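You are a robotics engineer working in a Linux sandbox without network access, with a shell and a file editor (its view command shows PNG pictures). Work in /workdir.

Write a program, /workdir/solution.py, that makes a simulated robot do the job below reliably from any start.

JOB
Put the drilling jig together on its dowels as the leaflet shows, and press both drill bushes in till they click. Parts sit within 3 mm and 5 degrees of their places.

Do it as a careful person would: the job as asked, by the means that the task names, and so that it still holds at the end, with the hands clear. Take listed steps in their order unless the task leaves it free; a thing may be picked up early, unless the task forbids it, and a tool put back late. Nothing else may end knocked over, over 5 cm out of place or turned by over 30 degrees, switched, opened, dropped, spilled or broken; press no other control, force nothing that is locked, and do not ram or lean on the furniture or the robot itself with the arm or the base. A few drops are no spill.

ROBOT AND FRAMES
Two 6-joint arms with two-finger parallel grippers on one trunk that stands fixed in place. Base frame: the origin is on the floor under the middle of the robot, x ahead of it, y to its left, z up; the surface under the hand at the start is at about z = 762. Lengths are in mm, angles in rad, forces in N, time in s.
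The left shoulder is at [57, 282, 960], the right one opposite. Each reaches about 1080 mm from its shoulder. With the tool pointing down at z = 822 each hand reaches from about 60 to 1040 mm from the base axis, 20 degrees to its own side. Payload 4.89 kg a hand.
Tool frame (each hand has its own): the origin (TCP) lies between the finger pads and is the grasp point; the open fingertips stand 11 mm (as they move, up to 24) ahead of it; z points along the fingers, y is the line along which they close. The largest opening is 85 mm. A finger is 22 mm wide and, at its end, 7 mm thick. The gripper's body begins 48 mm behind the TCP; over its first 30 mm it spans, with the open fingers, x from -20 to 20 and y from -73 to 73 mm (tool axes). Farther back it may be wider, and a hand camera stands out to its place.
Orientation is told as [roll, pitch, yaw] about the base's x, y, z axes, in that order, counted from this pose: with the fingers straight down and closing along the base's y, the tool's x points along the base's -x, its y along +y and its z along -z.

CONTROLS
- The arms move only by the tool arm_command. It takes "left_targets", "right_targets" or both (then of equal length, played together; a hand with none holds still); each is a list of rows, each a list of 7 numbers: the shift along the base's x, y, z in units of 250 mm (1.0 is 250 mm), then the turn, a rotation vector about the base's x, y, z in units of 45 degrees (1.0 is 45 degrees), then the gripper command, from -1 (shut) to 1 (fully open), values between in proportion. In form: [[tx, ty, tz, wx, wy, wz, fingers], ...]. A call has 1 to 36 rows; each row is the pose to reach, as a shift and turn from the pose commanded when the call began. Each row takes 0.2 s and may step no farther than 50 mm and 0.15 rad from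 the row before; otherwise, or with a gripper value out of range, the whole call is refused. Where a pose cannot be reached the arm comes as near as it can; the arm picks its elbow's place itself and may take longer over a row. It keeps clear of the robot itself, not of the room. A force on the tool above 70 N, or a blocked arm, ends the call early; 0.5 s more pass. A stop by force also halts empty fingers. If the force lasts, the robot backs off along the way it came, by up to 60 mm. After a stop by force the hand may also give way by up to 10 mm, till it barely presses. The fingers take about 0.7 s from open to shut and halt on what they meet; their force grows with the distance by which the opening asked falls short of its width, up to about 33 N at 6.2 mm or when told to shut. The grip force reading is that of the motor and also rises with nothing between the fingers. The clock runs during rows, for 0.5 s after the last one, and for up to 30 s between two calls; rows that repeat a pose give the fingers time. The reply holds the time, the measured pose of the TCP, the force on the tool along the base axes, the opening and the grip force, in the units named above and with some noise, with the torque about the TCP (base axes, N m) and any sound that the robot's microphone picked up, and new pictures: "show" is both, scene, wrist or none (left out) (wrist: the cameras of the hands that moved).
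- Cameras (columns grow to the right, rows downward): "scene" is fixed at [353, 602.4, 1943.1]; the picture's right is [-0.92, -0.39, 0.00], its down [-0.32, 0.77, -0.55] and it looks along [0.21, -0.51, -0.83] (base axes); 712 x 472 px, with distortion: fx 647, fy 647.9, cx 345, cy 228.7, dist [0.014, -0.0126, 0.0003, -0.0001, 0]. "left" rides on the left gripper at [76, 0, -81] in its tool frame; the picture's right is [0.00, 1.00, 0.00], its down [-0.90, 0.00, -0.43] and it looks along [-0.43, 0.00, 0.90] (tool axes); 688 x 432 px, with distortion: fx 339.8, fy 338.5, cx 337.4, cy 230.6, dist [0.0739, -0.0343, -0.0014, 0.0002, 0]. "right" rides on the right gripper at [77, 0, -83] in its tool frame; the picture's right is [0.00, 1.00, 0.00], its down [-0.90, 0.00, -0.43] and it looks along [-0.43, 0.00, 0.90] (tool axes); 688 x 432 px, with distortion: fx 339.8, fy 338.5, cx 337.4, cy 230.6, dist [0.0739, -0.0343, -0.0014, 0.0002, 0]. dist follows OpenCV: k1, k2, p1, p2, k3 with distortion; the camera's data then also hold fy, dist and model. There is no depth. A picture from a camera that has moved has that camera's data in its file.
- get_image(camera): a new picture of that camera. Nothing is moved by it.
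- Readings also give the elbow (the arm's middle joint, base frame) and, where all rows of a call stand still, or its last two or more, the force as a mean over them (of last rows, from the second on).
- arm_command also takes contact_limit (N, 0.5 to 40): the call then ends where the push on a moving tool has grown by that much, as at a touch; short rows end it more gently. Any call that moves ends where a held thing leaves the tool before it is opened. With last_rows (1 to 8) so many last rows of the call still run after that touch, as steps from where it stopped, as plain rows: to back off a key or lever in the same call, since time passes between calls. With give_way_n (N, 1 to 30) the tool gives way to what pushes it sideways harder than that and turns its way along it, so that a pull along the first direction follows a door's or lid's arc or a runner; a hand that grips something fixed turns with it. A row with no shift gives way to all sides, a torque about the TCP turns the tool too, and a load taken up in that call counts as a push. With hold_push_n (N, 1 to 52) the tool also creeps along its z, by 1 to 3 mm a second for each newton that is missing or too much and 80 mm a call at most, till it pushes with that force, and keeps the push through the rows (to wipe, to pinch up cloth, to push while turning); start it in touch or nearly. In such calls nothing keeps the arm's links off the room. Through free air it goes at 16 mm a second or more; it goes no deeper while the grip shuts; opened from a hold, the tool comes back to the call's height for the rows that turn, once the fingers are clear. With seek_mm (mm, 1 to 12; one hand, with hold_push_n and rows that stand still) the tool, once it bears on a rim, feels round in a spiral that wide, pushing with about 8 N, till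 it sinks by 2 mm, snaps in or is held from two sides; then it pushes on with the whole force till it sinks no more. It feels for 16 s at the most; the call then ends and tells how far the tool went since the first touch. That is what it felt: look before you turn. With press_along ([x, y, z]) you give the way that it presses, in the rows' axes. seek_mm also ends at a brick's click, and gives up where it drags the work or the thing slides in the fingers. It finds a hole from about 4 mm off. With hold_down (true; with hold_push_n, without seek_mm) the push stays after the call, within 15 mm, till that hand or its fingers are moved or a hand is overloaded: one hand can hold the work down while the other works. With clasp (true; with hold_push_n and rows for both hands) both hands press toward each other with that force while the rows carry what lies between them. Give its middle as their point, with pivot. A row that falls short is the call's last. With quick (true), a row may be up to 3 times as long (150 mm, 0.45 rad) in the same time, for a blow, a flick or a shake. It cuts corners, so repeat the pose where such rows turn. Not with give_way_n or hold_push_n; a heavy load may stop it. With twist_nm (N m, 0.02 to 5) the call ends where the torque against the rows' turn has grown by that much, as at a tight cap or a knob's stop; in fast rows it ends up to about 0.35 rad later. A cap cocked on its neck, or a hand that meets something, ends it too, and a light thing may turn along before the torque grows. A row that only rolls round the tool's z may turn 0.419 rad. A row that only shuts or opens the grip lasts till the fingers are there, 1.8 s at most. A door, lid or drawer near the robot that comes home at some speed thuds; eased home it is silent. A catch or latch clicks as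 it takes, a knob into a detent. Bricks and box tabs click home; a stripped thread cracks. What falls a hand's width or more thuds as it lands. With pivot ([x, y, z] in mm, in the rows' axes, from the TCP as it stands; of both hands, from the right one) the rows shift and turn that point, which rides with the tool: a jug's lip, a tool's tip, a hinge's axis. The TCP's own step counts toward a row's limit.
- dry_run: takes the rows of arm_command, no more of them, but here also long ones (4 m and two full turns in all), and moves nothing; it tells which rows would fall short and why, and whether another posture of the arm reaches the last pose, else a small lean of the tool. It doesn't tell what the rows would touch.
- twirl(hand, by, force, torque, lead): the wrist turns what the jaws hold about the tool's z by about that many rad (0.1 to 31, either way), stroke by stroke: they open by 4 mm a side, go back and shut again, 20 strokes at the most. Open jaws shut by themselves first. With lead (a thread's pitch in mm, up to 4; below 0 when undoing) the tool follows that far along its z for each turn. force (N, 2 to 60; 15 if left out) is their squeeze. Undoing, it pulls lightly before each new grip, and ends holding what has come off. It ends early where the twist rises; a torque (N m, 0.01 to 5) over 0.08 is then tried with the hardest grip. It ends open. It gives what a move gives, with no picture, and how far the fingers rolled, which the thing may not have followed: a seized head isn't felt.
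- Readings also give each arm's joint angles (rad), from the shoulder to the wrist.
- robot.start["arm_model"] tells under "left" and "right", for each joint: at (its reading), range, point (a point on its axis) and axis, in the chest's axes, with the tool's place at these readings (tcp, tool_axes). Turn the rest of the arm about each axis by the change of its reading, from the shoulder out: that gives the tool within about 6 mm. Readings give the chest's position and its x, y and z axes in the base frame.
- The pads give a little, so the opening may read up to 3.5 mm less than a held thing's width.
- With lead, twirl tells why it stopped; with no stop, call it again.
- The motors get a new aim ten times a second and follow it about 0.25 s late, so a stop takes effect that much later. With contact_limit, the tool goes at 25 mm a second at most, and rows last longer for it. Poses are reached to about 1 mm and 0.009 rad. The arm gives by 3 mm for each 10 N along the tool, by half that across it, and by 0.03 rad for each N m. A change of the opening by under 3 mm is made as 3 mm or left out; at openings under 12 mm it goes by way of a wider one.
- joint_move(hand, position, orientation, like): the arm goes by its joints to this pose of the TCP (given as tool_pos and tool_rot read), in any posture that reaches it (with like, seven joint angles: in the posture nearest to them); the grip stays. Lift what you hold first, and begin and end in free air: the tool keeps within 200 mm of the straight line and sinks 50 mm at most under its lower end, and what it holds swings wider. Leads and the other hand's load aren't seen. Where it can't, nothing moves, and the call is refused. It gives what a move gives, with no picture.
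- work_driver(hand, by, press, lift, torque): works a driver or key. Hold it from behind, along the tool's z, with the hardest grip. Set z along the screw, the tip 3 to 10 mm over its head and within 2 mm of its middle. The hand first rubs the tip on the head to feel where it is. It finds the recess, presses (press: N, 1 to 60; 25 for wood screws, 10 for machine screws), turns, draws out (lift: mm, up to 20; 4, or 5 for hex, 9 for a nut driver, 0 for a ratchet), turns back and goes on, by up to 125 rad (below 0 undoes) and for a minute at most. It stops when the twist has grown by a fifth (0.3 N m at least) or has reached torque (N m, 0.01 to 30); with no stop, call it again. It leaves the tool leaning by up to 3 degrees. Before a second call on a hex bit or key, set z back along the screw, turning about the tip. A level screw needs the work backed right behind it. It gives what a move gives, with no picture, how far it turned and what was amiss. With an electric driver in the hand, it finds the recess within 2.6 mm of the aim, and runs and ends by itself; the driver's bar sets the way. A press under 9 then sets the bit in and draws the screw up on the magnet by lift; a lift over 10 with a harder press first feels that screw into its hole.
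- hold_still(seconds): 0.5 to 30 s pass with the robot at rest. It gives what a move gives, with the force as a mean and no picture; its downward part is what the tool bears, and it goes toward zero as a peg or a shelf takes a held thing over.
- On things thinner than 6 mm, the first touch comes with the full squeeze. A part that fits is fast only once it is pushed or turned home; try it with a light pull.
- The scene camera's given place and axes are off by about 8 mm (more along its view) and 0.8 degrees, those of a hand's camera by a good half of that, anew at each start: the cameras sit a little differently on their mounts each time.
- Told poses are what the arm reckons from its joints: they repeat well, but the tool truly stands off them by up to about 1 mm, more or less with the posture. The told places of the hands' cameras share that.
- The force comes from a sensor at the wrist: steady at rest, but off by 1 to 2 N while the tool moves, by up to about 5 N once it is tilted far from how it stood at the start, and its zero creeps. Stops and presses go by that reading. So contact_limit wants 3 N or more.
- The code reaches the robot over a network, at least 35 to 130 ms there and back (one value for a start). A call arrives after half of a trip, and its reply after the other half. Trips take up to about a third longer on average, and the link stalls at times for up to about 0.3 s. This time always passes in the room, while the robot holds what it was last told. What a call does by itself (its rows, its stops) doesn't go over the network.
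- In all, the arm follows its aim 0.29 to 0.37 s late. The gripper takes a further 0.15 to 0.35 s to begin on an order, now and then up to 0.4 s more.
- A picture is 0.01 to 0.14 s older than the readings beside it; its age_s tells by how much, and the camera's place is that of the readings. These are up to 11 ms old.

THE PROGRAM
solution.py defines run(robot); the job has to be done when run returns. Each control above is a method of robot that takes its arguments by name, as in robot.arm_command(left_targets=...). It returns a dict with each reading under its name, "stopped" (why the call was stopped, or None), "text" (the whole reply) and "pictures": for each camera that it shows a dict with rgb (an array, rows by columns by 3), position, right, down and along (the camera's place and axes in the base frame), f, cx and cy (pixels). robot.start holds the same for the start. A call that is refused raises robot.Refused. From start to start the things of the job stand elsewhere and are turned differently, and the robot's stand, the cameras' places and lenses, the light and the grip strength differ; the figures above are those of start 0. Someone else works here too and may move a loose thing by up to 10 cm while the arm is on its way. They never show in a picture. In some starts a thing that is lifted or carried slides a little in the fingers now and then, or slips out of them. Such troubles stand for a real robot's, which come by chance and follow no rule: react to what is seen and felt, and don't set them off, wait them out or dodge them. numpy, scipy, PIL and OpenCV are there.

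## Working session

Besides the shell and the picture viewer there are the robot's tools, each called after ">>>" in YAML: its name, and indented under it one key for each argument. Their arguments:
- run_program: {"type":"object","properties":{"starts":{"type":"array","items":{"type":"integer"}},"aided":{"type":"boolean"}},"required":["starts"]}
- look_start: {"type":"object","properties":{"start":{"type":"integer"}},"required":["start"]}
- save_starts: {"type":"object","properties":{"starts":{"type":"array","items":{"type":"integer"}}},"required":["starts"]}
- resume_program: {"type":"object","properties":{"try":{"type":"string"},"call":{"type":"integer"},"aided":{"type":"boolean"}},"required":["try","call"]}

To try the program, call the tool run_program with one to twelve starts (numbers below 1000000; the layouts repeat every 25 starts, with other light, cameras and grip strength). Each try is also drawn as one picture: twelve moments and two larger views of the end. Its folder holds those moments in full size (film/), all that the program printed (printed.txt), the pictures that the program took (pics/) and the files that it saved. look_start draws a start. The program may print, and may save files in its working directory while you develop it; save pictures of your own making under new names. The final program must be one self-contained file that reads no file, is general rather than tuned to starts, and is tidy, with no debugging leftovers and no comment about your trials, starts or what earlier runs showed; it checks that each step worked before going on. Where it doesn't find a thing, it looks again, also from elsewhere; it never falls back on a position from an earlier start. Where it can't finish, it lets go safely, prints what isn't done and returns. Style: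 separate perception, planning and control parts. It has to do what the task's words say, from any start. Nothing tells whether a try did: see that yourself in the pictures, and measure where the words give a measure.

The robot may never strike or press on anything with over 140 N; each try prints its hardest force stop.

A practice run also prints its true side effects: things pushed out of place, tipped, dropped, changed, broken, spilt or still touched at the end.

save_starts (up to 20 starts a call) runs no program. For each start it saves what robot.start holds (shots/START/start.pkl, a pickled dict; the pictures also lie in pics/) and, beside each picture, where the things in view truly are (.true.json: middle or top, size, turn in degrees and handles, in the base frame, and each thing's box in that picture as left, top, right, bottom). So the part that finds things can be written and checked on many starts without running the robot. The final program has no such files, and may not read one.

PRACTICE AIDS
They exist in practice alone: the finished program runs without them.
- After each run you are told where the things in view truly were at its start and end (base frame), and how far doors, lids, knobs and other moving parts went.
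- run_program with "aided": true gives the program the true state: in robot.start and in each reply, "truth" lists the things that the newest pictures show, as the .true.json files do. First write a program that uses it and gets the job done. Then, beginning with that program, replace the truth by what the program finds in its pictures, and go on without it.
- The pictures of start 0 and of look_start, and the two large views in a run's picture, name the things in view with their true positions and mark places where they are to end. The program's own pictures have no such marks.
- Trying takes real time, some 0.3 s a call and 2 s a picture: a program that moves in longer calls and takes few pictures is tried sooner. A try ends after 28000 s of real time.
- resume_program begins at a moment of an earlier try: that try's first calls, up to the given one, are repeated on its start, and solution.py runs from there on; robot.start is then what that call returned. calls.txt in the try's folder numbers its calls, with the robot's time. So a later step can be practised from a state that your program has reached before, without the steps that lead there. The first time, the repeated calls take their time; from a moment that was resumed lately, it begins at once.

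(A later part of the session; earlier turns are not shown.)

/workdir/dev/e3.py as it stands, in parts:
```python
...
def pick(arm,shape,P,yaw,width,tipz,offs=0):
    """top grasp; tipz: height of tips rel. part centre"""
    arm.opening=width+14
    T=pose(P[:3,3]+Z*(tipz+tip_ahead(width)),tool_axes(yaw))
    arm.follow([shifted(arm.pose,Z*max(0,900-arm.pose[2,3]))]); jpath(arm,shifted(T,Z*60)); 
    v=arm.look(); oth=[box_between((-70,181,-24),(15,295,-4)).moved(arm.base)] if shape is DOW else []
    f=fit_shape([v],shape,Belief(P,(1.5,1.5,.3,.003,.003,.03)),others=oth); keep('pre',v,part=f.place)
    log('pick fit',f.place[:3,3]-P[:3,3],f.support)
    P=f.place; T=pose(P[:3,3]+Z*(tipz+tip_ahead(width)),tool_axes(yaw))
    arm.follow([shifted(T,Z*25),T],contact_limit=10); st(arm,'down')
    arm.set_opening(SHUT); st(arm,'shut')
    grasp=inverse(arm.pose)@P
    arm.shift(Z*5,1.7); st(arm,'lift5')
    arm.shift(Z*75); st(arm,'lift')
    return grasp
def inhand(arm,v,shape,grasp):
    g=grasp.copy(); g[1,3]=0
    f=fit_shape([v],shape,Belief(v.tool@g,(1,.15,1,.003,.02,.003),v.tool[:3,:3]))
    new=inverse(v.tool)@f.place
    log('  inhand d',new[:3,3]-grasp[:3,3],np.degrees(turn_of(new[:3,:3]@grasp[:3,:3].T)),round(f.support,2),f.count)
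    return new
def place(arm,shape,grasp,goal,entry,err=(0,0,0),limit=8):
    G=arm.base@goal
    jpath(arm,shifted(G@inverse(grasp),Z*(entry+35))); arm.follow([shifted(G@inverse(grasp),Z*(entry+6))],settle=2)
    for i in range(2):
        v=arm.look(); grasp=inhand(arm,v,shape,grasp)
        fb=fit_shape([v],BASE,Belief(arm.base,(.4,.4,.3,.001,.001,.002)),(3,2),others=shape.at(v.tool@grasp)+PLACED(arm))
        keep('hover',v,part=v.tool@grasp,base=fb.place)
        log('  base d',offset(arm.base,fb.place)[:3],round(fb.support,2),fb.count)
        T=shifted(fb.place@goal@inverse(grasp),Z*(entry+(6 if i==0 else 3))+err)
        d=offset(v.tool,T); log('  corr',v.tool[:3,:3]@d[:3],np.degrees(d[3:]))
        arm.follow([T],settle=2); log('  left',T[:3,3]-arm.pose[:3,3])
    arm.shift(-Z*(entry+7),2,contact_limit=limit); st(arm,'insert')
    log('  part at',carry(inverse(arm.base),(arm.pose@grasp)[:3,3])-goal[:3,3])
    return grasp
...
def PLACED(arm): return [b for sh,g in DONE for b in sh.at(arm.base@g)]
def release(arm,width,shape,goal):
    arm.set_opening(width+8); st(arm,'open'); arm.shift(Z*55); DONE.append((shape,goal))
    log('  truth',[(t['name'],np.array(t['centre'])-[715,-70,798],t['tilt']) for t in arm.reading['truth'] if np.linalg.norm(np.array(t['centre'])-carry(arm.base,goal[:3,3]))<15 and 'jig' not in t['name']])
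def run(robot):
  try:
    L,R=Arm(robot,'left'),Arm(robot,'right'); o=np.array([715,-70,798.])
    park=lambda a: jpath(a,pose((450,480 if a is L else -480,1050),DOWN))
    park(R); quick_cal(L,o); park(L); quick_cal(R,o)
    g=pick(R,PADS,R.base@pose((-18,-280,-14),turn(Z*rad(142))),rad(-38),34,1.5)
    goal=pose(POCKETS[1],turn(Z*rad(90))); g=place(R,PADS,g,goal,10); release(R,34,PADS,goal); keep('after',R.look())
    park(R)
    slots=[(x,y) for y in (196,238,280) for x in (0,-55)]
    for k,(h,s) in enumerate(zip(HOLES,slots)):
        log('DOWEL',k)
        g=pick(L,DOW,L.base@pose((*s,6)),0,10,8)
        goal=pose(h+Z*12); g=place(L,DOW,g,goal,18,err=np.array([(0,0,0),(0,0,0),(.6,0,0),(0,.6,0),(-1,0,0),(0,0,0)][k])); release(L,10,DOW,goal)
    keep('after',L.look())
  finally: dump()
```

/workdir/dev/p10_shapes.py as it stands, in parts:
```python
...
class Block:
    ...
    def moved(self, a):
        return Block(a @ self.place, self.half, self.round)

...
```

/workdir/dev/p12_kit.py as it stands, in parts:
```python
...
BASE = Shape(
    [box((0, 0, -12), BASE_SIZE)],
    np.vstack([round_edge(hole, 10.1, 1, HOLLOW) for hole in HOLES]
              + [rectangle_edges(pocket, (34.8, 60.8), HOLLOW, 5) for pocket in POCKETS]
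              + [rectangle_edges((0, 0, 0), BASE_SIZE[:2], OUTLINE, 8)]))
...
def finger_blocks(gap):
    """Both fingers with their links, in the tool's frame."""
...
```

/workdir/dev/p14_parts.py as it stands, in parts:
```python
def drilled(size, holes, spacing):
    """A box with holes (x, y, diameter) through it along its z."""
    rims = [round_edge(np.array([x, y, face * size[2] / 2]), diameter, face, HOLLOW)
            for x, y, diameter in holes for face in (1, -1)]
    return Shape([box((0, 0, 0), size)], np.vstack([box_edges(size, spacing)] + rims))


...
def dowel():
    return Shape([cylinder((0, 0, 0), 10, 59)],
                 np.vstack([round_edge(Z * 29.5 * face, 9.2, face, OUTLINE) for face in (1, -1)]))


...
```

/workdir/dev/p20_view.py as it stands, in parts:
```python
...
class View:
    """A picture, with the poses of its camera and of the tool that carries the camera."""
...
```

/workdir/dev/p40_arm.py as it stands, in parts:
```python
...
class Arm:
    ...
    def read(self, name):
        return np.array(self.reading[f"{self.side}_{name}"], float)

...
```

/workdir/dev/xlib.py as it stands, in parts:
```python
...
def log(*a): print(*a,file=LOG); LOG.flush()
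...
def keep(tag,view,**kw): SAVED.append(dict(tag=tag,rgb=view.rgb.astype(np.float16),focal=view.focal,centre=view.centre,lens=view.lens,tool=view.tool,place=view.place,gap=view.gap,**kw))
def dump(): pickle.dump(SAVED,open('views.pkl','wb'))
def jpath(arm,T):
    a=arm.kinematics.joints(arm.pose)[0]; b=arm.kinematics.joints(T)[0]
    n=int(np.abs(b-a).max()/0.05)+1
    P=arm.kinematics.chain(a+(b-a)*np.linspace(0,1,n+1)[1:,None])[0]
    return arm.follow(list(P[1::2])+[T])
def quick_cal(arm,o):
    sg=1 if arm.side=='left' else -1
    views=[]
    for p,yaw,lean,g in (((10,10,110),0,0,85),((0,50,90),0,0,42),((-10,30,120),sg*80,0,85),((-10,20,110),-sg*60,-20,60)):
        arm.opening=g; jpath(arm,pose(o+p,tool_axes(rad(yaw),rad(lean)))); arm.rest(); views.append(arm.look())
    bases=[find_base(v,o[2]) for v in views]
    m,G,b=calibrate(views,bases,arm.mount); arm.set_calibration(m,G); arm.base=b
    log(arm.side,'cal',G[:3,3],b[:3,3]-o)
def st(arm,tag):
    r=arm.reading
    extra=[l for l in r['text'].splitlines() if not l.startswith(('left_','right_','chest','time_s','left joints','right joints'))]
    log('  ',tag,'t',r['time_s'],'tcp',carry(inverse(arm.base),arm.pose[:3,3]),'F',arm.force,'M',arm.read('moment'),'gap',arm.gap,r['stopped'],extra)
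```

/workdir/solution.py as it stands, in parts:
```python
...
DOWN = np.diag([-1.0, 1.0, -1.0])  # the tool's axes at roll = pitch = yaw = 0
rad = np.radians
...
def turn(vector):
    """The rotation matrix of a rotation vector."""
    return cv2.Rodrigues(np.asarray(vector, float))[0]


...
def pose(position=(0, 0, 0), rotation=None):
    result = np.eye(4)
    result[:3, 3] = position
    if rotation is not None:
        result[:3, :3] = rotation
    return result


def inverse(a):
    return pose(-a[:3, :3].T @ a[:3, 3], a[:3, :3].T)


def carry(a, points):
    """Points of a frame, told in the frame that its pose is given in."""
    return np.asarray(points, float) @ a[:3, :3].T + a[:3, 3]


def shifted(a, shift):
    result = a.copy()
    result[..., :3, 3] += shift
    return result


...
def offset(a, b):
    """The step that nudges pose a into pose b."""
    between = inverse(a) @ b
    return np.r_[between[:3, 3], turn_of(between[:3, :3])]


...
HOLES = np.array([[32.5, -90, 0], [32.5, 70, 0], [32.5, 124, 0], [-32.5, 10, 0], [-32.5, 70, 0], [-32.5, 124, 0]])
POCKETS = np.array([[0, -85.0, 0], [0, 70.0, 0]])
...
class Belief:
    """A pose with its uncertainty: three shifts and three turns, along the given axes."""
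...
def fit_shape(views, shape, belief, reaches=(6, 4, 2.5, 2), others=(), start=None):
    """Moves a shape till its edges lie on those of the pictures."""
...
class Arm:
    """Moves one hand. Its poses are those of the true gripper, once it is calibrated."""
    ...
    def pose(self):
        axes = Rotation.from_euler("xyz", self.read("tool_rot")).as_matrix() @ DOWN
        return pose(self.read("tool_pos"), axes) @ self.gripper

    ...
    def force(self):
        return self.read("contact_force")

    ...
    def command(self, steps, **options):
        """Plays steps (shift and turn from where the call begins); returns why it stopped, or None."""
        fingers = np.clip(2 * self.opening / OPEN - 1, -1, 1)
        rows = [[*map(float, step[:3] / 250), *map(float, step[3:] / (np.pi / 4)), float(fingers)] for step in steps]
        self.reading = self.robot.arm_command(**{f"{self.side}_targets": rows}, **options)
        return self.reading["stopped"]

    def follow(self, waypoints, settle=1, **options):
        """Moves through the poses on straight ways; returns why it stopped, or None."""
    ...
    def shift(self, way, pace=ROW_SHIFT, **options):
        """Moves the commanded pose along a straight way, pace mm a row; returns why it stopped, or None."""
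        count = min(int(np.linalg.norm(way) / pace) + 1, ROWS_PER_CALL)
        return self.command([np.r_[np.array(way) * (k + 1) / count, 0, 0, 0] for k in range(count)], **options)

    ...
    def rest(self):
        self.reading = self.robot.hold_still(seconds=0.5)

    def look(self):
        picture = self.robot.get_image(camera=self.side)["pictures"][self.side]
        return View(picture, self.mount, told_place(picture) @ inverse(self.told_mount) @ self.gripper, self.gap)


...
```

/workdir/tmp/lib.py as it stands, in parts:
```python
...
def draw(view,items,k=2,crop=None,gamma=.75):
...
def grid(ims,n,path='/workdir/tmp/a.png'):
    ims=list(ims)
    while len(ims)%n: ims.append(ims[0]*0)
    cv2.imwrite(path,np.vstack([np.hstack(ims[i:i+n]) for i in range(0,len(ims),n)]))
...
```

```bash
cd /workdir; cat $(ls -d runs/* | tail -1)/log.txt | cut -c1-260
```

```text
left cal [ 0.32  0.19 -0.03] [-0.32 -0.7  -0.27]
right cal [-0.32  0.45 -0.05] [ 0.69  0.53 -0.14]
pick fit [-0.37 -0.04 -0.13] 0.7690270191943817
   down t 64.0 tcp [ -18.25 -279.03   10.76] F [-0.3 -0.4 -0.6] M [ 0.05 -0.05  0.02] gap 48.0 None []
   shut t 66.2 tcp [ -18.25 -279.13   10.86] F [-0.6 -0.3 -0.3] M [ 0.02 -0.09  0.02] gap 34.0 None []
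   lift5 t 67.5 tcp [ -18.14 -279.33   15.66] F [ 0.  -0.1 -1. ] M [ 0.   -0.01  0.  ] gap 34.0 None []
   lift t 68.6 tcp [ -18.32 -279.21   90.36] F [-0.5  0.2 -1.6] M [-0.04 -0.07 -0.02] gap 34.0 None []
  inhand d [-1.12  0.68  0.38] [-0.01 -0.15  0.04] 0.89 61
  base d [ 0.09  0.01 -0.03] 0.98 98
  corr [-0.21 -0.01  0.92] [0.2  0.32 0.07]
  left [-0.49  0.14  0.07]
  inhand d [-0.2   0.03  0.18] [-0.01  0.02  0.04] 0.89 61
  base d [ 0.09 -0.16 -0.1 ] 0.98 95
  corr [-0.78 -1.02 -2.89] [ 0.01 -0.16  0.05]
  left [-0.12 -0.92  0.17]
   insert t 78.4 tcp [ 0.19 72.2  33.78] F [ 0.1 -0.6  0.3] M [0.09 0.   0.01] gap 34.0 stopped in row 7 (right hand): the force on the tool changed by as much as was asked; the commanded pose now lies on the row's line, as far along as the tool got ["stopped 
  part at [0.1  0.51 8.22]
   open t 80.0 tcp [ 0.09 72.2  33.88] F [-0.1 -0.7 -0.1] M [ 0.09 -0.03  0.01] gap 42.0 None []
  truth [('backing pad', array([ 0., 72.,  6.]), 8)]
DOWEL 0
pick fit [-0.11 -0.11 -0.  ] 0.6614069982666061
   down t 97.1 tcp [  0.14 195.96  38.36] F [ 0.2 -0.4  0.5] M [0.07 0.01 0.01] gap 24.4 None []
   shut t 98.8 tcp [  0.14 195.96  38.36] F [ 0.2 -0.2  0.9] M [0.04 0.01 0.  ] gap 10.0 None []
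   lift5 t 100.1 tcp [  0.44 196.05  43.26] F [ 0.4 -0.1  0. ] M [0.02 0.04 0.01] gap 10.0 None []
   lift t 101.2 tcp [  0.06 195.79 118.46] F [ 0.5  0.1 -0.1] M [-0.01  0.06  0.  ] gap 10.0 None []
  inhand d [-0.46  0.2  -0.21] [-0.03 -0.31 -0.  ] 0.77 37
  base d [-0.13 -0.02  0.18] 0.99 160
  corr [-0.89  0.41  0.54] [0.11 0.22 0.02]
  left [ 0.61 -0.15 -0.45]
  inhand d [ 0.02 -0.   -0.02] [-0.02 -0.06 -0.  ] 0.79 37
  base d [-0.44  0.08  0.04] 0.99 161
  corr [ 0.32 -0.14 -3.43] [0.1  0.28 0.04]
  left [-0.17 -0.45  0.29]
   insert t 111.1 tcp [ 32.56 -89.8   55.47] F [ 0.3 -0.2  1.3] M [0.04 0.01 0.01] gap 10.0 stopped in row 10 (left hand): the force on the tool changed by as much as was asked; the commanded pose now lies on the row's line, as far along as the tool got ["stop
  part at [ 0.03  0.04 11.33]
   open t 112.6 tcp [ 32.56 -89.8   55.57] F [ 0.1 -0.4  0.2] M [0.06 0.01 0.01] gap 18.4 None []
  truth [('long dowel', array([ 33., -90.,  23.]), 0)]
DOWEL 1
pick fit [-0.14  0.05 -0.01] 0.5871984017896534
   down t 122.3 tcp [-54.56 196.24  37.75] F [-0.3 -0.4  0.5] M [ 0.05 -0.05  0.01] gap 23.6 None []
   shut t 124.0 tcp [-54.56 196.24  37.85] F [-0.2 -0.5  0.6] M [ 0.06 -0.03  0.01] gap 10.0 None []
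   lift5 t 125.3 tcp [-54.56 196.33  42.85] F [ 0.2 -0.2 -0.4] M [0.02 0.02 0.  ] gap 10.0 None []
   lift t 126.4 tcp [-54.74 196.27 117.85] F [-0.3  0.2 -0.2] M [-0.03 -0.05  0.  ] gap 10.0 None []
  inhand d [-0.47  0.33 -0.16] [ 0.   -0.26 -0.  ] 0.85 37
  base d [ 0.42 -0.2   0.06] 0.98 175
  corr [-0.46 -0.29 -0.2 ] [-0.05  0.4   0.06]
  left [ 0.7  -0.36 -0.23]
  inhand d [-0.01  0.01  0.03] [-0.01  0.08 -0.  ] 0.84 37
  base d [ 0.34 -0.14 -0.02] 0.98 174
  corr [ 0.33  0.04 -3.23] [-0.23 -0.16  0.08]
  left [-0.49  0.47  0.71]
   insert t 134.5 tcp [33.39 69.19 60.5 ] F [ 0.2 -0.1  0.6] M [0.03 0.02 0.  ] gap 10.0 stopped in row 6 (left hand): the force on the tool changed by as much as was asked; the commanded pose now lies on the row's line, as far along as the tool got ["stopped 
  part at [ 0.8  -0.62 16.77]
   open t 136.0 tcp [33.39 69.19 60.4 ] F [ 0.  -0.5  0.4] M [ 0.07 -0.01  0.01] gap 18.4 None []
  truth [('long dowel', array([32., 70., 26.]), 1)]
DOWEL 2
pick fit [0.16 0.13 0.  ] 0.7291474051428021
   down t 144.1 tcp [  0.79 237.56  38.49] F [ 0.1 -0.5  0.3] M [0.06 0.   0.01] gap 23.6 None []
   shut t 145.6 tcp [  0.79 237.56  38.49] F [-0.2 -0.5  0.1] M [ 0.06 -0.04  0.01] gap 10.0 None []
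   lift5 t 146.9 tcp [  0.8  237.75  43.49] F [-0.3 -0.6  0.2] M [ 0.08 -0.05 -0.01] gap 10.0 None []
   lift t 148.0 tcp [  0.12 237.59 118.49] F [ 0.2 -0.1  0.3] M [ 0.    0.02 -0.01] gap 10.0 None []
  inhand d [ 1.16 -0.48  0.54] [0.01 0.74 0.  ] 0.2 31
  base d [ 0.35 -0.16  0.05] 0.98 120
  corr [1.58 0.59 0.95] [-0.04 -0.68  0.02]
  left [-0.3   0.42  0.08]
  inhand d [0.76 0.01 0.38] [0.   0.47 0.  ] 0.14 33
  base d [ 0.25  0.06 -0.13] 0.94 129
  corr [ 0.1   0.33 -1.98] [-0.28 -0.37  0.05]
  left [ 0.31  0.33 -0.12]
   insert t 157.1 tcp [ 35.14 123.61  41.14] F [-0.3 -0.4  0.2] M [ 0.06 -0.05  0.  ] gap 0.0 None []
  part at [ 0.65  0.01 -4.3 ]
   open t 158.6 tcp [ 35.04 123.61  41.14] F [-0.4 -0.4  0.1] M [ 0.05 -0.06  0.  ] gap 18.0 None []
  truth []
DOWEL 3
pick fit [-0.04 -0.13 -0.  ] 0.6016691382011548
   down t 166.9 tcp [-54.91 238.04  38.18] F [ 0.1 -0.4  0.3] M [ 0.05  0.01 -0.01] gap 24.0 None []
   shut t 168.4 tcp [-54.91 238.04  38.28] F [ 0.1 -0.5  0.4] M [0.05 0.02 0.  ] gap 10.0 None []
   lift5 t 169.8 tcp [-54.9  238.03  43.58] F [ 0.4 -0.6 -0.1] M [ 0.08  0.04 -0.01] gap 10.0 None []
   lift t 170.9 tcp [-54.78 237.77 118.48] F [ 0.3 -0.2 -0.2] M [ 0.02  0.04 -0.01] gap 10.0 None []
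  inhand d [-0.69  0.26 -0.46] [-0.01 -0.05 -0.  ] 0.79 37
  base d [-0.13  0.01  0.23] 0.97 177
  corr [-1.39  0.91 -0.47] [-0.09  0.13  0.05]
  left [-0.13  0.2   0.41]
  inhand d [-0.06  0.01 -0.  ] [-0.01 -0.09 -0.  ] 0.78 37
  base d [-0.1   0.11 -0.03] 0.97 170
  corr [-0.18  0.36 -2.53] [-0.07  0.2   0.06]
  left [ 0.18 -0.8   0.24]
   insert t 180.1 tcp [-32.79  10.59  57.25] F [ 0.7 -0.7 -1.8] M [-0.06 -0.06  0.  ] gap 10.0 stopped in row 7 (left hand): the force on the tool changed by as much as was asked; the commanded pose now lies on the row's line, as far along as the tool got ["st
  part at [ 0.39  0.63 13.44]
   open t 181.6 tcp [-33.09  10.99  58.96] F [ 0.   0.  -0.1] M [ 0.    0.   -0.02] gap 18.4 None []
  truth [('long dowel', array([-33.,  11.,  26.]), 0)]
DOWEL 4
pick fit [ 0.09  0.03 -0.  ] 0.6941702460845011
   down t 190.3 tcp [  0.25 279.96  38.33] F [-0.2 -0.6  0.3] M [ 0.08 -0.04  0.  ] gap 23.6 None []
   shut t 192.1 tcp [  0.15 279.96  38.33] F [-0.2 -0.3  0.4] M [ 0.04 -0.03  0.  ] gap 10.0 None []
   lift5 t 193.4 tcp [  0.06 279.66  43.13] F [-0.5  0.1 -0.1] M [-0.02 -0.08 -0.02] gap 10.0 None []
   lift t 194.6 tcp [  0.48 279.39 119.13] F [-0.2  0.3 -0.2] M [-0.04 -0.04 -0.02] gap 10.0 None []
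  inhand d [-0.38  0.09 -0.11] [-0.02 -0.48 -0.  ] 0.65 37
  base d [-0.07  0.38 -0.03] 0.96 130
  corr [-1.51  0.35 -0.2 ] [-0.1   0.53  0.09]
  left [-0.4   0.55 -0.19]
  inhand d [-0.11 -0.01 -0.08] [-0.02  0.13 -0.  ] 0.7 37
  base d [-0.13  0.53 -0.03] 0.96 134
  corr [-0.73  0.82 -3.29] [-0.06  0.4   0.1 ]
  left [-0.02 -0.46  0.13]
   insert t 203.2 tcp [-33.21  70.39  55.61] F [ 0.8 -0.3 -2.4] M [-0.02 -0.11  0.  ] gap 10.0 stopped in row 9 (left hand): the force on the tool changed by as much as was asked; the commanded pose now lies on the row's line, as far along as the tool got ["st
  part at [-0.51  0.35 11.47]
   open t 204.5 tcp [-33.71  71.09  56.81] F [ 0.2 -0.1 -0.5] M [ 0.02  0.03 -0.02] gap 18.4 None []
  truth [('long dowel', array([-33.,  70.,  23.]), 0)]
DOWEL 5
pick fit [-0.22 -0.01 -0.  ] 0.5017483592102513
   down t 213.1 tcp [-54.95 279.44  38.52] F [ 0.3 -0.4 -0.2] M [0.07 0.04 0.  ] gap 23.6 None []
   shut t 214.8 tcp [-54.95 279.44  38.52] F [ 0.4 -0.7  0. ] M [0.11 0.06 0.01] gap 10.0 None []
   lift5 t 216.1 tcp [-55.04 279.43  43.62] F [ 0.  -0.1 -0.7] M [ 0.02 -0.01  0.  ] gap 10.0 None []
   lift t 217.2 tcp [-54.92 280.17 118.82] F [ 0.1 -0.7 -0.1] M [ 0.11  0.   -0.01] gap 10.0 None []
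  inhand d [-0.7  -0.4  -0.35] [-0.04 -0.16 -0.  ] 0.75 37
  base d [-0.13  0.55 -0.06] 0.92 84
  corr [-1.06  0.55  0.16] [-0.09  0.23  0.06]
  left [0.14 0.13 0.15]
  inhand d [-0.08 -0.01  0.04] [-0.02  0.03 -0.  ] 0.74 37
  base d [-0.3   0.55 -0.06] 0.91 82
  corr [-0.11  0.16 -2.58] [-0.06  0.18  0.06]
  left [-0.04  0.16  0.29]
   insert t 225.5 tcp [-33.03 124.29  59.85] F [ 0.6 -0.4 -0.4] M [ 0.   -0.05  0.  ] gap 10.0 stopped in row 7 (left hand): the force on the tool changed by as much as was asked; the commanded pose now lies on the row's line, as far along as the tool got ["st
  part at [ 0.04  0.43 15.64]
   open t 227.0 tcp [-33.03 124.29  59.85] F [-0.1  0.   0.1] M [ 0.   -0.02 -0.01] gap 18.4 None []
  truth []
```

```bash
cd /workdir; ls dev tmp runs; grep -m1 "insert t" runs/005_start0/log.txt; sed -n '/DOWEL 2/,/DOWEL 3/p' runs/005_start0/log.txt | grep -c .; cat >> tmp/lib.py <<'E'
def load_views(run):
    out=[]
    for s in pickle.load(open(f'/workdir/runs/{run}/views.pkl','rb')):
        v=View.__new__(View); v.__dict__.update(s); v.rgb=s['rgb'].astype(np.float32); v.size=np.array(v.rgb.shape[1::-1]); v.eye=v.place[:3,3]
        v.fingers=[] if v.gap is None else [b.moved(v.tool) for b in finger_blocks(v.gap)]; out.append(v)
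    return out
E
cat > tmp/v1.py <<'E'
exec(open('tmp/lib.py').read())
V=load_views('005_start0'); print([(i,v.tag) for i,v in enumerate(V)])
PADS=drilled((60,34,20),[],3); D=dowel()
grid([draw(V[2],[(PADS,V[2].part),(BASE,V[2].base,(255,0,0))],1),draw(V[3],[],1),draw(V[6],[(D,V[6].part)],1),draw(V[11],[(D,V[11].part)],1),draw(V[12],[(D,V[12].part)],1),draw(V[-1],[],1)],2)
E
python3 tmp/v1.py
```

```text
dev:
base.py
e1.py
e2.py
e3.py
p00_head.py
p10_shapes.py
p12_kit.py
p14_parts.py
p20_view.py
p22_calib.py
p30_kin.py
p40_arm.py
xlib.py

runs:
003_start0
004_start0
004_start7
005_start0

tmp:
a.png
b.png
cal1.py
cal2.py
fing.py
lib.py
list.py
m0.png
m1.py
m12.png
m18.png
m2.py
m24.png
m6.png
mont.py
mount_004_start0_left.pkl
mount_004_start0_right.pkl
mount_004_start7_left.pkl
mount_004_start7_right.pkl
t1.py
   insert t 78.4 tcp [ 0.19 72.2  33.78] F [ 0.1 -0.6  0.3] M [0.09 0.   0.01] gap 34.0 stopped in row 7 (right hand): the force on the tool changed by as much as was asked; the commanded pose now lies on the row's line, as far along as the tool got ["stopped in row 7 (right hand): the force on the tool changed by as much as was asked; the commanded pose now lies on the row's line, as far along as the tool got"]
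19
[(0, 'pre'), (1, 'hover'), (2, 'hover'), (3, 'after'), (4, 'pre'), (5, 'hover'), (6, 'hover'), (7, 'pre'), (8, 'hover'), (9, 'hover'), (10, 'pre'), (11, 'hover'), (12, 'hover'), (13, 'pre'), (14, 'hover'), (15, 'hover'), (16, 'pre'), (17, 'hover'), (18, 'hover'), (19, 'pre'), (20, 'hover'), (21, 'hover'), (22, 'after')]
```

View /workdir/tmp/a.png

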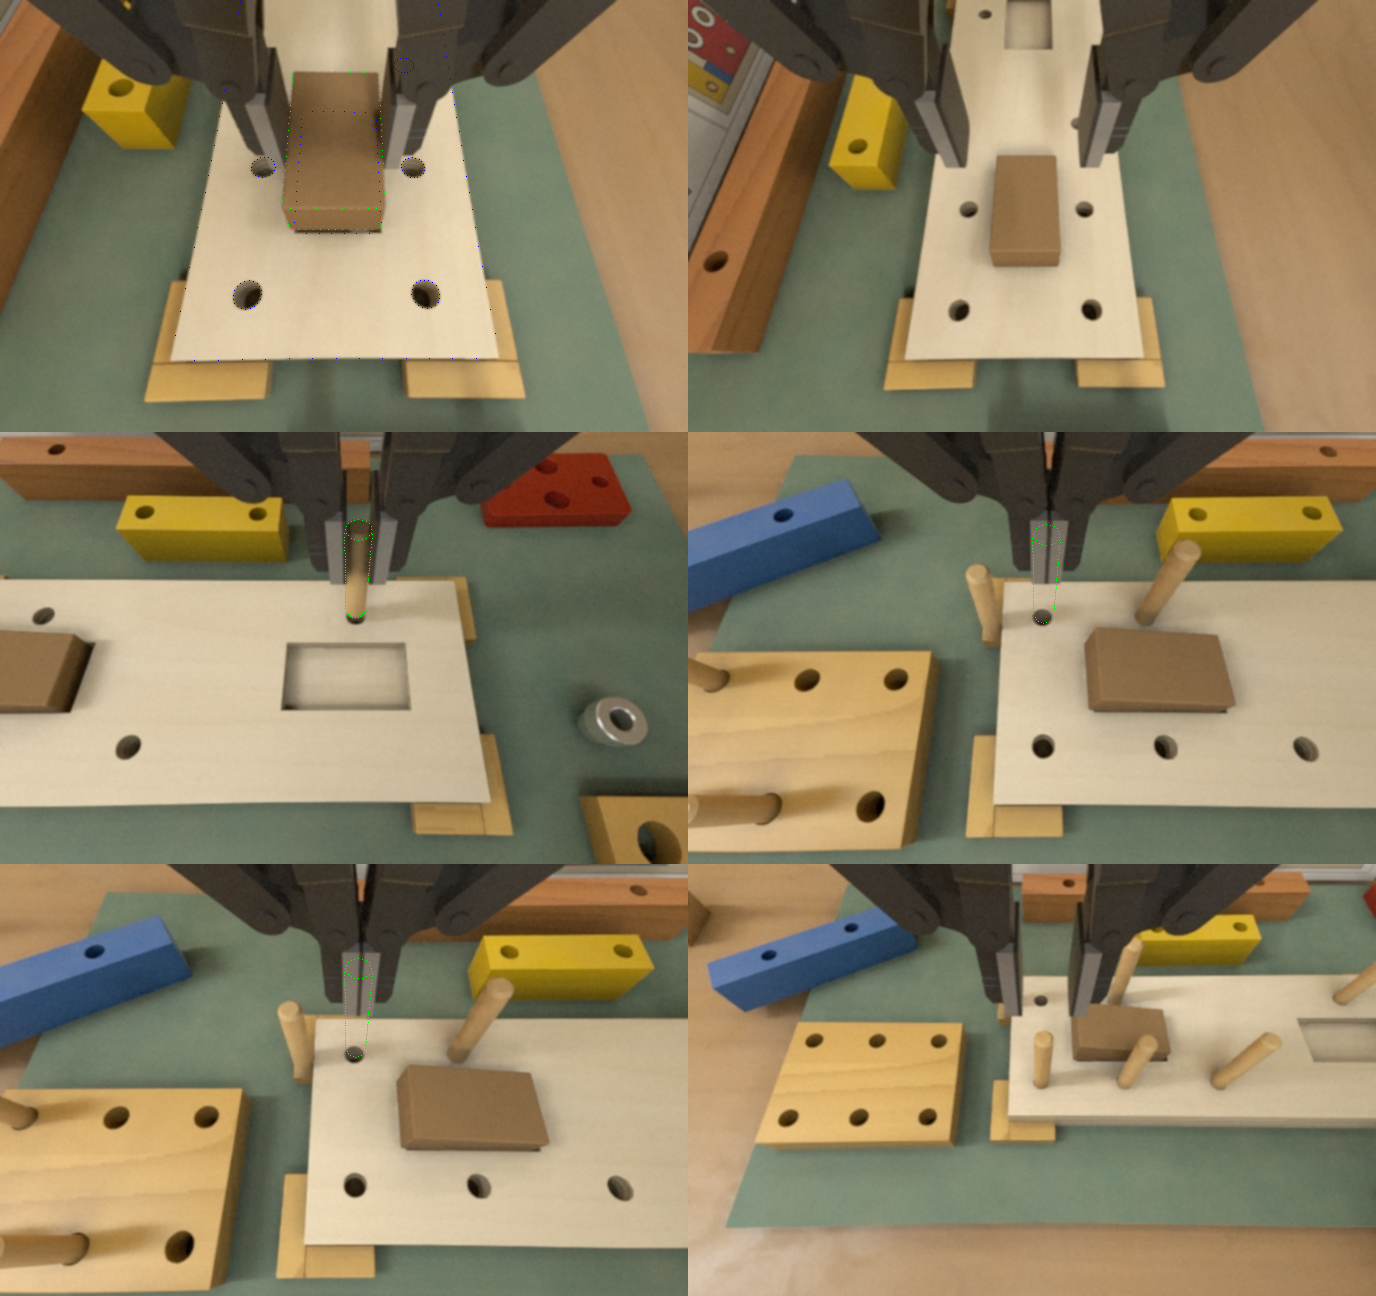

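```bash
cd /workdir; python3 - <<'E'
s=open('dev/e3.py').read()
a=s.index('def place('); b=s.index('DONE=[]'); c=s.index('def run(robot)')
new='''def place(arm,shape,grasp,goal,entry,err=(0,0,0),mode='steps',force=20):
    G=arm.base@goal
    r=jpath(arm,shifted(G@inverse(grasp),Z*(entry+35))); r=r or arm.follow([shifted(G@inverse(grasp),Z*(entry+8))],settle=2)
    if r or arm.gap<3: st(arm,'LOST'); return None
    v=arm.look(); grasp=inhand(arm,v,shape,grasp)
    fb=fit_shape([v],BASE,Belief(arm.base,(.4,.4,.3,.001,.001,.002)),(3,2),others=shape.at(v.tool@grasp)+PLACED(arm))
    keep('hover',v,part=v.tool@grasp,base=fb.place)
    T=shifted(fb.place@goal@inverse(grasp),Z*entry+err)
    arm.follow([shifted(T,Z*7)])
    for h in (5.5,4,2.5,1.5):
        e=T[:3,3]+Z*h-arm.pose[:3,3]; arm.shift(e); log('   align left',T[:3,3]+Z*h-arm.pose[:3,3],np.degrees(offset(arm.pose,T)[3:]))
    def at(tag): log('  ',tag,'t',arm.reading['time_s'],'part',carry(inverse(fb.place),(arm.pose@grasp)[:3,3])-goal[:3,3],'F',arm.force,'M',arm.read('moment'),[l for l in arm.reading['text'].splitlines() if not l.startswith(('left_','right_','chest','time_s','left joints','right joints'))])
    if mode=='steps':
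        for k in range(16):
            arm.shift(-Z*2.2); at('step')
            if arm.force[2]>32: break
        arm.shift(Z*arm.force[2]*.25); at('back')
    elif mode=='seek':
        arm.shift(-Z*(entry+3),3,contact_limit=5); at('touch')
        arm.command([np.zeros(6)]*5,hold_push_n=force,seek_mm=3); at('seek'); arm.rest(); at('rest')
    elif mode=='limit':
        arm.shift(-Z*(entry+12),5,contact_limit=force); at('limit')
    elif mode=='push':
        arm.shift(-Z*(entry+3),3,contact_limit=5); at('touch')
        arm.command([np.zeros(6)]*12,hold_push_n=force); at('push'); arm.rest(); at('rest')
    return grasp
'''
run='''def run(robot):
  try:
    L,R=Arm(robot,'left'),Arm(robot,'right'); o=np.array([715,-70,798.])
    park=lambda a: jpath(a,pose((450,480 if a is L else -480,1050),DOWN))
    park(R); quick_cal(L,o); park(L); quick_cal(R,o)
    for d in [(0,0,-5)]+[(.3,0,0)]*3+[(-.3,0,0)]*3+[(0,.3,0)]*3+[(0,-.3,0)]*3+[(0,0,-2)]*3+[(0,0,2)]*2:
        p=R.pose[:3,3]; R.shift(np.array(d)); a=R.pose[:3,3]-p; log('small',d,a)
    g=pick(R,PADS,R.base@pose((-18,-280,-14),turn(Z*rad(142))),rad(-38),34,1.5)
    goal=pose(POCKETS[1],turn(Z*rad(90))); place(R,PADS,g,goal,10,err=np.array([.9,.9,0]),mode='seek',force=15); release(R,34,PADS,goal); keep('after',R.look())
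    park(R)
    slots=[(x,y) for y in (196,238,280) for x in (0,-55)]
    for k,(h,s) in enumerate(zip(HOLES,slots)):
        log('DOWEL',k)
        g=pick(L,DOW,L.base@pose((*s,6)),0,10,8)
        goal=pose(h+Z*12); place(L,DOW,g,goal,18,err=np.array([(0,0,0),(0,0,0),(1,0,0),(0,1.8,0),(0,0,0),(-1.3,0,0)][k]),mode=['steps','limit','limit','seek','push','limit'][k],force=30); release(L,10,DOW,goal)
    keep('after',L.look())
  finally: dump()
'''
s=s[:a]+new+s[b:c]+run
s=s.replace("; st(arm,'down')","").replace("; st(arm,'shut')","").replace("    arm.shift(Z*5,1.7); st(arm,'lift5')\n","").replace("; st(arm,'lift')","").replace("; st(arm,'open')","")
open('dev/e4.py','w').write(s)
E
cat dev/p[0-8]*.py dev/xlib.py dev/e4.py > solution.py
```

```text
(no output)
```

>>> run_program:
  starts: [25]
  aided: true

```text
start 25: the program ran to its end; ended at 303 s after 188 calls; force stops 0; side effects: none; picture: runs/006_start25/film.png
truly, at the start (base frame, mm): backing pad middle [588.0, -177.0, 781.0], turned 20.0 degrees; backing pad middle [697.0, -350.0, 784.0], turned 142.0 degrees; long dowel middle [660.0, 210.0, 804.0], turned -90.0 degrees; long dowel middle [660.0, 168.0, 804.0], turned -90.0 degrees; long dowel middle [660.0, 126.0, 804.0], turned -90.0 degrees; long dowel middle [715.0, 210.0, 804.0], turned -90.0 degrees; long dowel middle [715.0, 168.0, 804.0], turned -90.0 degrees; long dowel middle [715.0, 126.0, 804.0], turned -90.0 degrees; long fence middle [865.0, -50.0, 789.0], turned -90.0 degrees; short guide middle [796.0, 228.0, 789.0], turned 119.0 degrees; end stop middle [813.0, -70.0, 789.0], turned -90.0 degrees; bush bridge middle [858.0, -295.0, 780.0], turned 0.0 degrees; drill bush middle [695.0, -282.0, 784.0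], turned 81.0 degrees; drill bush middle [790.0, -408.0, 772.0], turned 2.0 degrees; drill bit middle [850.0, 381.0, 826.0], turned -90.0 degrees; jig base middle [715.0, -70.0, 786.0], turned -90.0 degrees
truly, at the end (base frame, mm): backing pad middle [587.0, -178.0, 781.0], turned 19.0 degrees; backing pad middle [713.0, -2.0, 800.0], turned 90.0 degrees; long dowel middle [681.0, 53.0, 812.0], turned -90.0 degrees; long dowel middle [681.0, -61.0, 812.0], turned -89.0 degrees; long dowel middle [748.0, -1.0, 821.0], turned -90.0 degrees; long dowel middle [681.0, -2.0, 812.0], turned -61.0 degrees; long dowel middle [721.0, 52.0, 803.0], turned -87.0 degrees; long dowel middle [747.0, -161.0, 812.0], turned -90.0 degrees; long fence middle [864.0, -51.0, 789.0], turned -90.0 degrees; short guide middle [794.0, 227.0, 789.0], turned 119.0 degrees; end stop middle [812.0, -71.0, 789.0], turned -90.0 degrees; bush bridge middle [857.0, -296.0, 780.0], turned 0.0 degrees; drill bush middle [694.0, -283.0, 784.0], turned 81.0 degrees; drill bush middle [790.0, -408.0, 772.0], turned 2.0 degrees; jig base middle [714.0, -71.0, 786.0], turned -90.0 degrees; drilling jig board middle [749.0, -71.0, 778.0], turned -90.0 degrees
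```

```bash
cd /workdir; cat $(ls -d runs/* | tail -1)/log.txt | sed 's/the force on the tool changed by as much as was asked.*got/LIMIT/; s/  */ /g' | cut -c1-330
```

```text
left cal [0.19 0.62 0.02] [ 0.18 0.41 -0.78]
right cal [ 1.39 -0.32 0.03] [-1.28 -0.47 -0.79]
small (0, 0, -5) [ 0. 0. -5.1]
small (0.3, 0, 0) [-0.1 0. 0.1]
small (0.3, 0, 0) [0. 0. 0.]
small (0.3, 0, 0) [1.6 0.1 0.1]
small (-0.3, 0, 0) [-0.1 0. 0. ]
small (-0.3, 0, 0) [-1.3 0.1 0.1]
small (-0.3, 0, 0) [ 0.2 -0.2 -0.2]
small (0, 0.3, 0) [0. 0. 0.1]
small (0, 0.3, 0) [0. 0. 0.]
small (0, 0.3, 0) [-0.6 0.8 -0.1]
small (0, -0.3, 0) [ 0.1 -0.1 0. ]
small (0, -0.3, 0) [-0.1 0. 0. ]
small (0, -0.3, 0) [ 0.9 -0.7 -0.2]
small (0, 0, -2) [-0.1 -0.1 -1.9]
small (0, 0, -2) [ 0. 0.1 -2. ]
small (0, 0, -2) [ 0.1 0.1 -2.3]
small (0, 0, 2) [-0.3 -0. 2.3]
small (0, 0, 2) [ 0.3 -0.1 2. ]
pick fit [ 0.38 -0.24 -0.1 ] 0.7335434928630643
 inhand d [-0.46 0.07 3.01] [-0. 0.68 0.02] 0.83 61
 align left [-0.26 0.38 0.18] [-0.2 0.14 -0.02]
 align left [ 0.54 -0.22 0.08] [-0.2 0.14 -0.02]
 align left [-0.26 0.48 0.48] [-0.2 0.14 -0.02]
 align left [-0.26 -0.72 -0.42] [-0.2 0.14 -0.02]
 touch t 96.3 part [1.06 1.76 1.42] F [ 0.6 -0.3 2.1] M [0.11 0.11 0. ] ["stopped in row 5 (right hand): LIMIT"]
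 seek t 113.7 part [-1.54 -0.45 1.03] F [9.7 4.1 3.7] M [ 0.17 -0.12 0.1 ] ['the right tool went since the first touch: [-2.3, -1.8, -0.3]']
 rest t 114.7 part [-1.54 -0.49 1.03] F [9.7 4. 3.9] M [ 0.15 -0.1 0.08] []
 truth [('backing pad', array([-2., 68., 2.]), 0)]
DOWEL 0
pick fit [-2.14 -1.07 -0.05] 0.7828393127541138
 inhand d [-0.39 -0.09 -0.19] [ 0.01 -0.43 0. ] 0.81 44
 align left [0.26 0.7 0.26] [ 0.4 0.17 -0.16]
 align left [ 0.36 -0.8 -0.54] [ 0.4 0.17 -0.05]
 align left [-0.14 -0.2 0.36] [ 0.4 0.17 -0.16]
 align left [-0.34 -0.2 0.06] [ 0.4 0.17 -0.16]
 step t 148.0 part [ 0.32 0.43 17.24] F [-0.6 0. 0.2] M [ 0. -0.08 0. ] []
 step t 148.9 part [ 0.16 0.13 16.04] F [-0.4 -0.2 1.9] M [0.02 0.05 0. ] []
 step t 149.8 part [ 0.22 0.13 16.03] F [-0.7 0. 6. ] M [0.04 0.06 0. ] []
 step t 150.8 part [ 0.02 0.13 14.93] F [-0.9 -0.1 7.9] M [0.05 0.06 0.01] []
 step t 151.7 part [ 0.02 0.03 12.63] F [-0.4 0.1 8. ] M [0.04 0.16 0. ] []
 step t 152.7 part [ 0.29 -0.17 11.93] F [-0.9 0.3 11. ] M [0.08 0.14 0.01] []
 step t 153.6 part [ 0.19 -0.17 11.83] F [-1.8 0.5 14.9] M [0.13 0.14 0.01] []
 step t 154.6 part [ 0.39 0.03 10.33] F [-2.2 1. 16. ] M [0.07 0.05 0. ] []
 step t 155.5 part [ 0.52 -0.14 7.94] F [-1.8 1.6 15.6] M [-0.03 0.03 0.01] []
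 step t 156.5 part [ 0.96 -0.04 6.84] F [-1.7 1.6 15.7] M [-0.01 0.11 0. ] []
 step t 157.4 part [ 0.76 -0.14 4.54] F [-1.5 2.2 15.4] M [-0.08 0.16 -0.01] []
 step t 158.4 part [ 0.93 -0.24 3.74] F [-3.1 2.1 17.6] M [0.03 0.05 0.01] []
 step t 159.3 part [ 1.26 -0.28 2.34] F [-1.8 3.8 19.6] M [ 0.06 0.08 -0.01] []
 step t 160.2 part [ 1.12 -0.14 -0.06] F [-0.7 1.8 17.9] M [ 0.04 -0.09 0. ] []
 step t 161.2 part [ 1. -0.04 -1.96] F [-3.1 2.5 19.7] M [0.02 0.06 0. ] []
 step t 162.1 part [ 1.13 -0.14 -3.96] F [ 0.1 1.7 21. ] M [0.03 0. 0. ] []
 back t 163.1 part [ 1.13 -0.14 -3.96] F [ 1.3 0.7 12.3] M [ 0.01 -0.09 -0.01] []
 truth [('long dowel', array([ 32., -91., 14.]), 2)]
DOWEL 1
pick fit [-2.4 -0.96 -0.06] 0.6849647940630035
 inhand d [-0.59 0.38 -0.09] [ 0.04 -0.54 0. ] 0.89 45
 align left [-0.34 0.06 0.22] [-0.2 -0.07 -0.25]
 align left [ 0.66 -0.14 -0.38] [-0.2 -0.07 -0.25]
 align left [-0.04 0.56 0.31] [-0.08 -0.06 -0.25]
 align left [-0.14 -0.84 0.22] [-0.2 -0.07 -0.25]
 limit t 188.2 part [ 1.96 -0.05 1.19] F [ 0.1 2. 22.1] M [0.08 0.13 0.01] []
 truth [('long dowel', array([32., 69., 23.]), 3)]
DOWEL 2
pick fit [-2.37 -1.18 -0.06] 0.8132132518474532
 inhand d [-0.59 0.13 -0.33] [ 0. -0.63 0. ] 0.86 44
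 align left [-0.24 0.22 0.21] [ 0.06 0.54 -0.14]
 align left [-0.24 0.22 -0.59] [ 0.06 0.54 -0.14]
 align left [0.06 0.02 0.01] [ 0.06 0.54 -0.14]
 align left [-0.04 0.32 0.11] [ 0.06 0.54 -0.14]
 limit t 212.1 part [ 2.61 -0.62 0.89] F [-2. -0.3 21. ] M [0.04 0.16 0. ] []
 truth []
DOWEL 3
pick fit [-2.44 -1.04 -0.07] 0.7610029579324133
 inhand d [-0.62 0.19 -0.19] [ 0.01 -0.48 0. ] 0.85 44
 align left [ 0.41 -0.14 0.18] [0.32 0.21 0.26]
 align left [-0.39 0.66 -0.12] [0.32 0.21 0.26]
 align left [ 0.41 -0.24 -0.22] [0.32 0.21 0.26]
 align left [-0.09 -0.54 0.08] [0.32 0.21 0.26]
 touch t 235.7 part [ 0.31 2.61 18.22] F [ 0.1 -0.1 0.7] M [ 0.01 -0.02 0.01] ["stopped in row 4 (left hand): LIMIT"]
 seek t 246.2 part [ 0.04 0.13 -19.08] F [-1. 0.4 2.2] M [-0.01 -0.03 0. ] ['the left tool went since the first touch: [-0.5, -2.3, -37.2]', 'stopped in row 5 (left hand): it sank and bears again, or is held from two sides; the commanded pose is now the measured one']
 rest t 247.2 part [ 0.04 0.13 -19.08] F [0.1 0. 0.5] M [0.04 0.02 0.01] []
 truth [('long dowel', array([-34., 9., 14.]), 0)]
DOWEL 4
pick fit [-2.47 -1.06 -0.06] 0.8096540560167319
 inhand d [-0.66 0.47 -0.5 ] [-0. -0.48 -0. ] 0.86 45
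 align left [ 0.36 0.19 -0.6 ] [ 0.4 0.14 -0.11]
 align left [-0.44 -0.41 0.2 ] [ 0.4 0.14 -0.11]
 align left [0.46 0.29 0.4 ] [ 0.4 0.14 -0.11]
 align left [-0.24 -0.51 -0.6 ] [ 0.4 0.14 -0.11]
 touch t 270.2 part [ 0.01 0.37 16.4 ] F [-0.7 -0.5 0.7] M [-0.05 -0.06 0. ] ["stopped in row 4 (left hand): LIMIT"]
 push t 273.4 part [ 1.41 0.1 -9. ] F [-1.2 1.4 23.7] M [ 0.08 0.03 -0.01] []
 rest t 274.5 part [ 1.51 0.1 -9.1 ] F [-1.3 1.4 23.8] M [0.05 0. 0. ] []
 truth [('long dowel', array([-34., 68., 14.]), 0)]
DOWEL 5
pick fit [-2.29 -1.07 -0.05] 0.6368350004333263
 inhand d [-0.59 -0.65 -0.19] [-0.02 -0.61 -0. ] 0.82 45
 align left [-0.17 0.12 -0.04] [ 0.05 -0.07 -0.11]
 align left [-0.27 -0.08 0.66] [ 0.05 -0.07 -0.11]
 align left [1.23 0.12 0.16] [ 0.05 -0.07 -0.11]
 align left [-0.67 0.02 -0.14] [ 0.05 -0.07 -0.11]
 limit t 299.4 part [ 0.19 -0.53 -0.86] F [-1.7 0.6 20.7] M [-0.12 0.05 0. ] []
 truth [('long dowel', array([-34., 123., 14.]), 2)]
```

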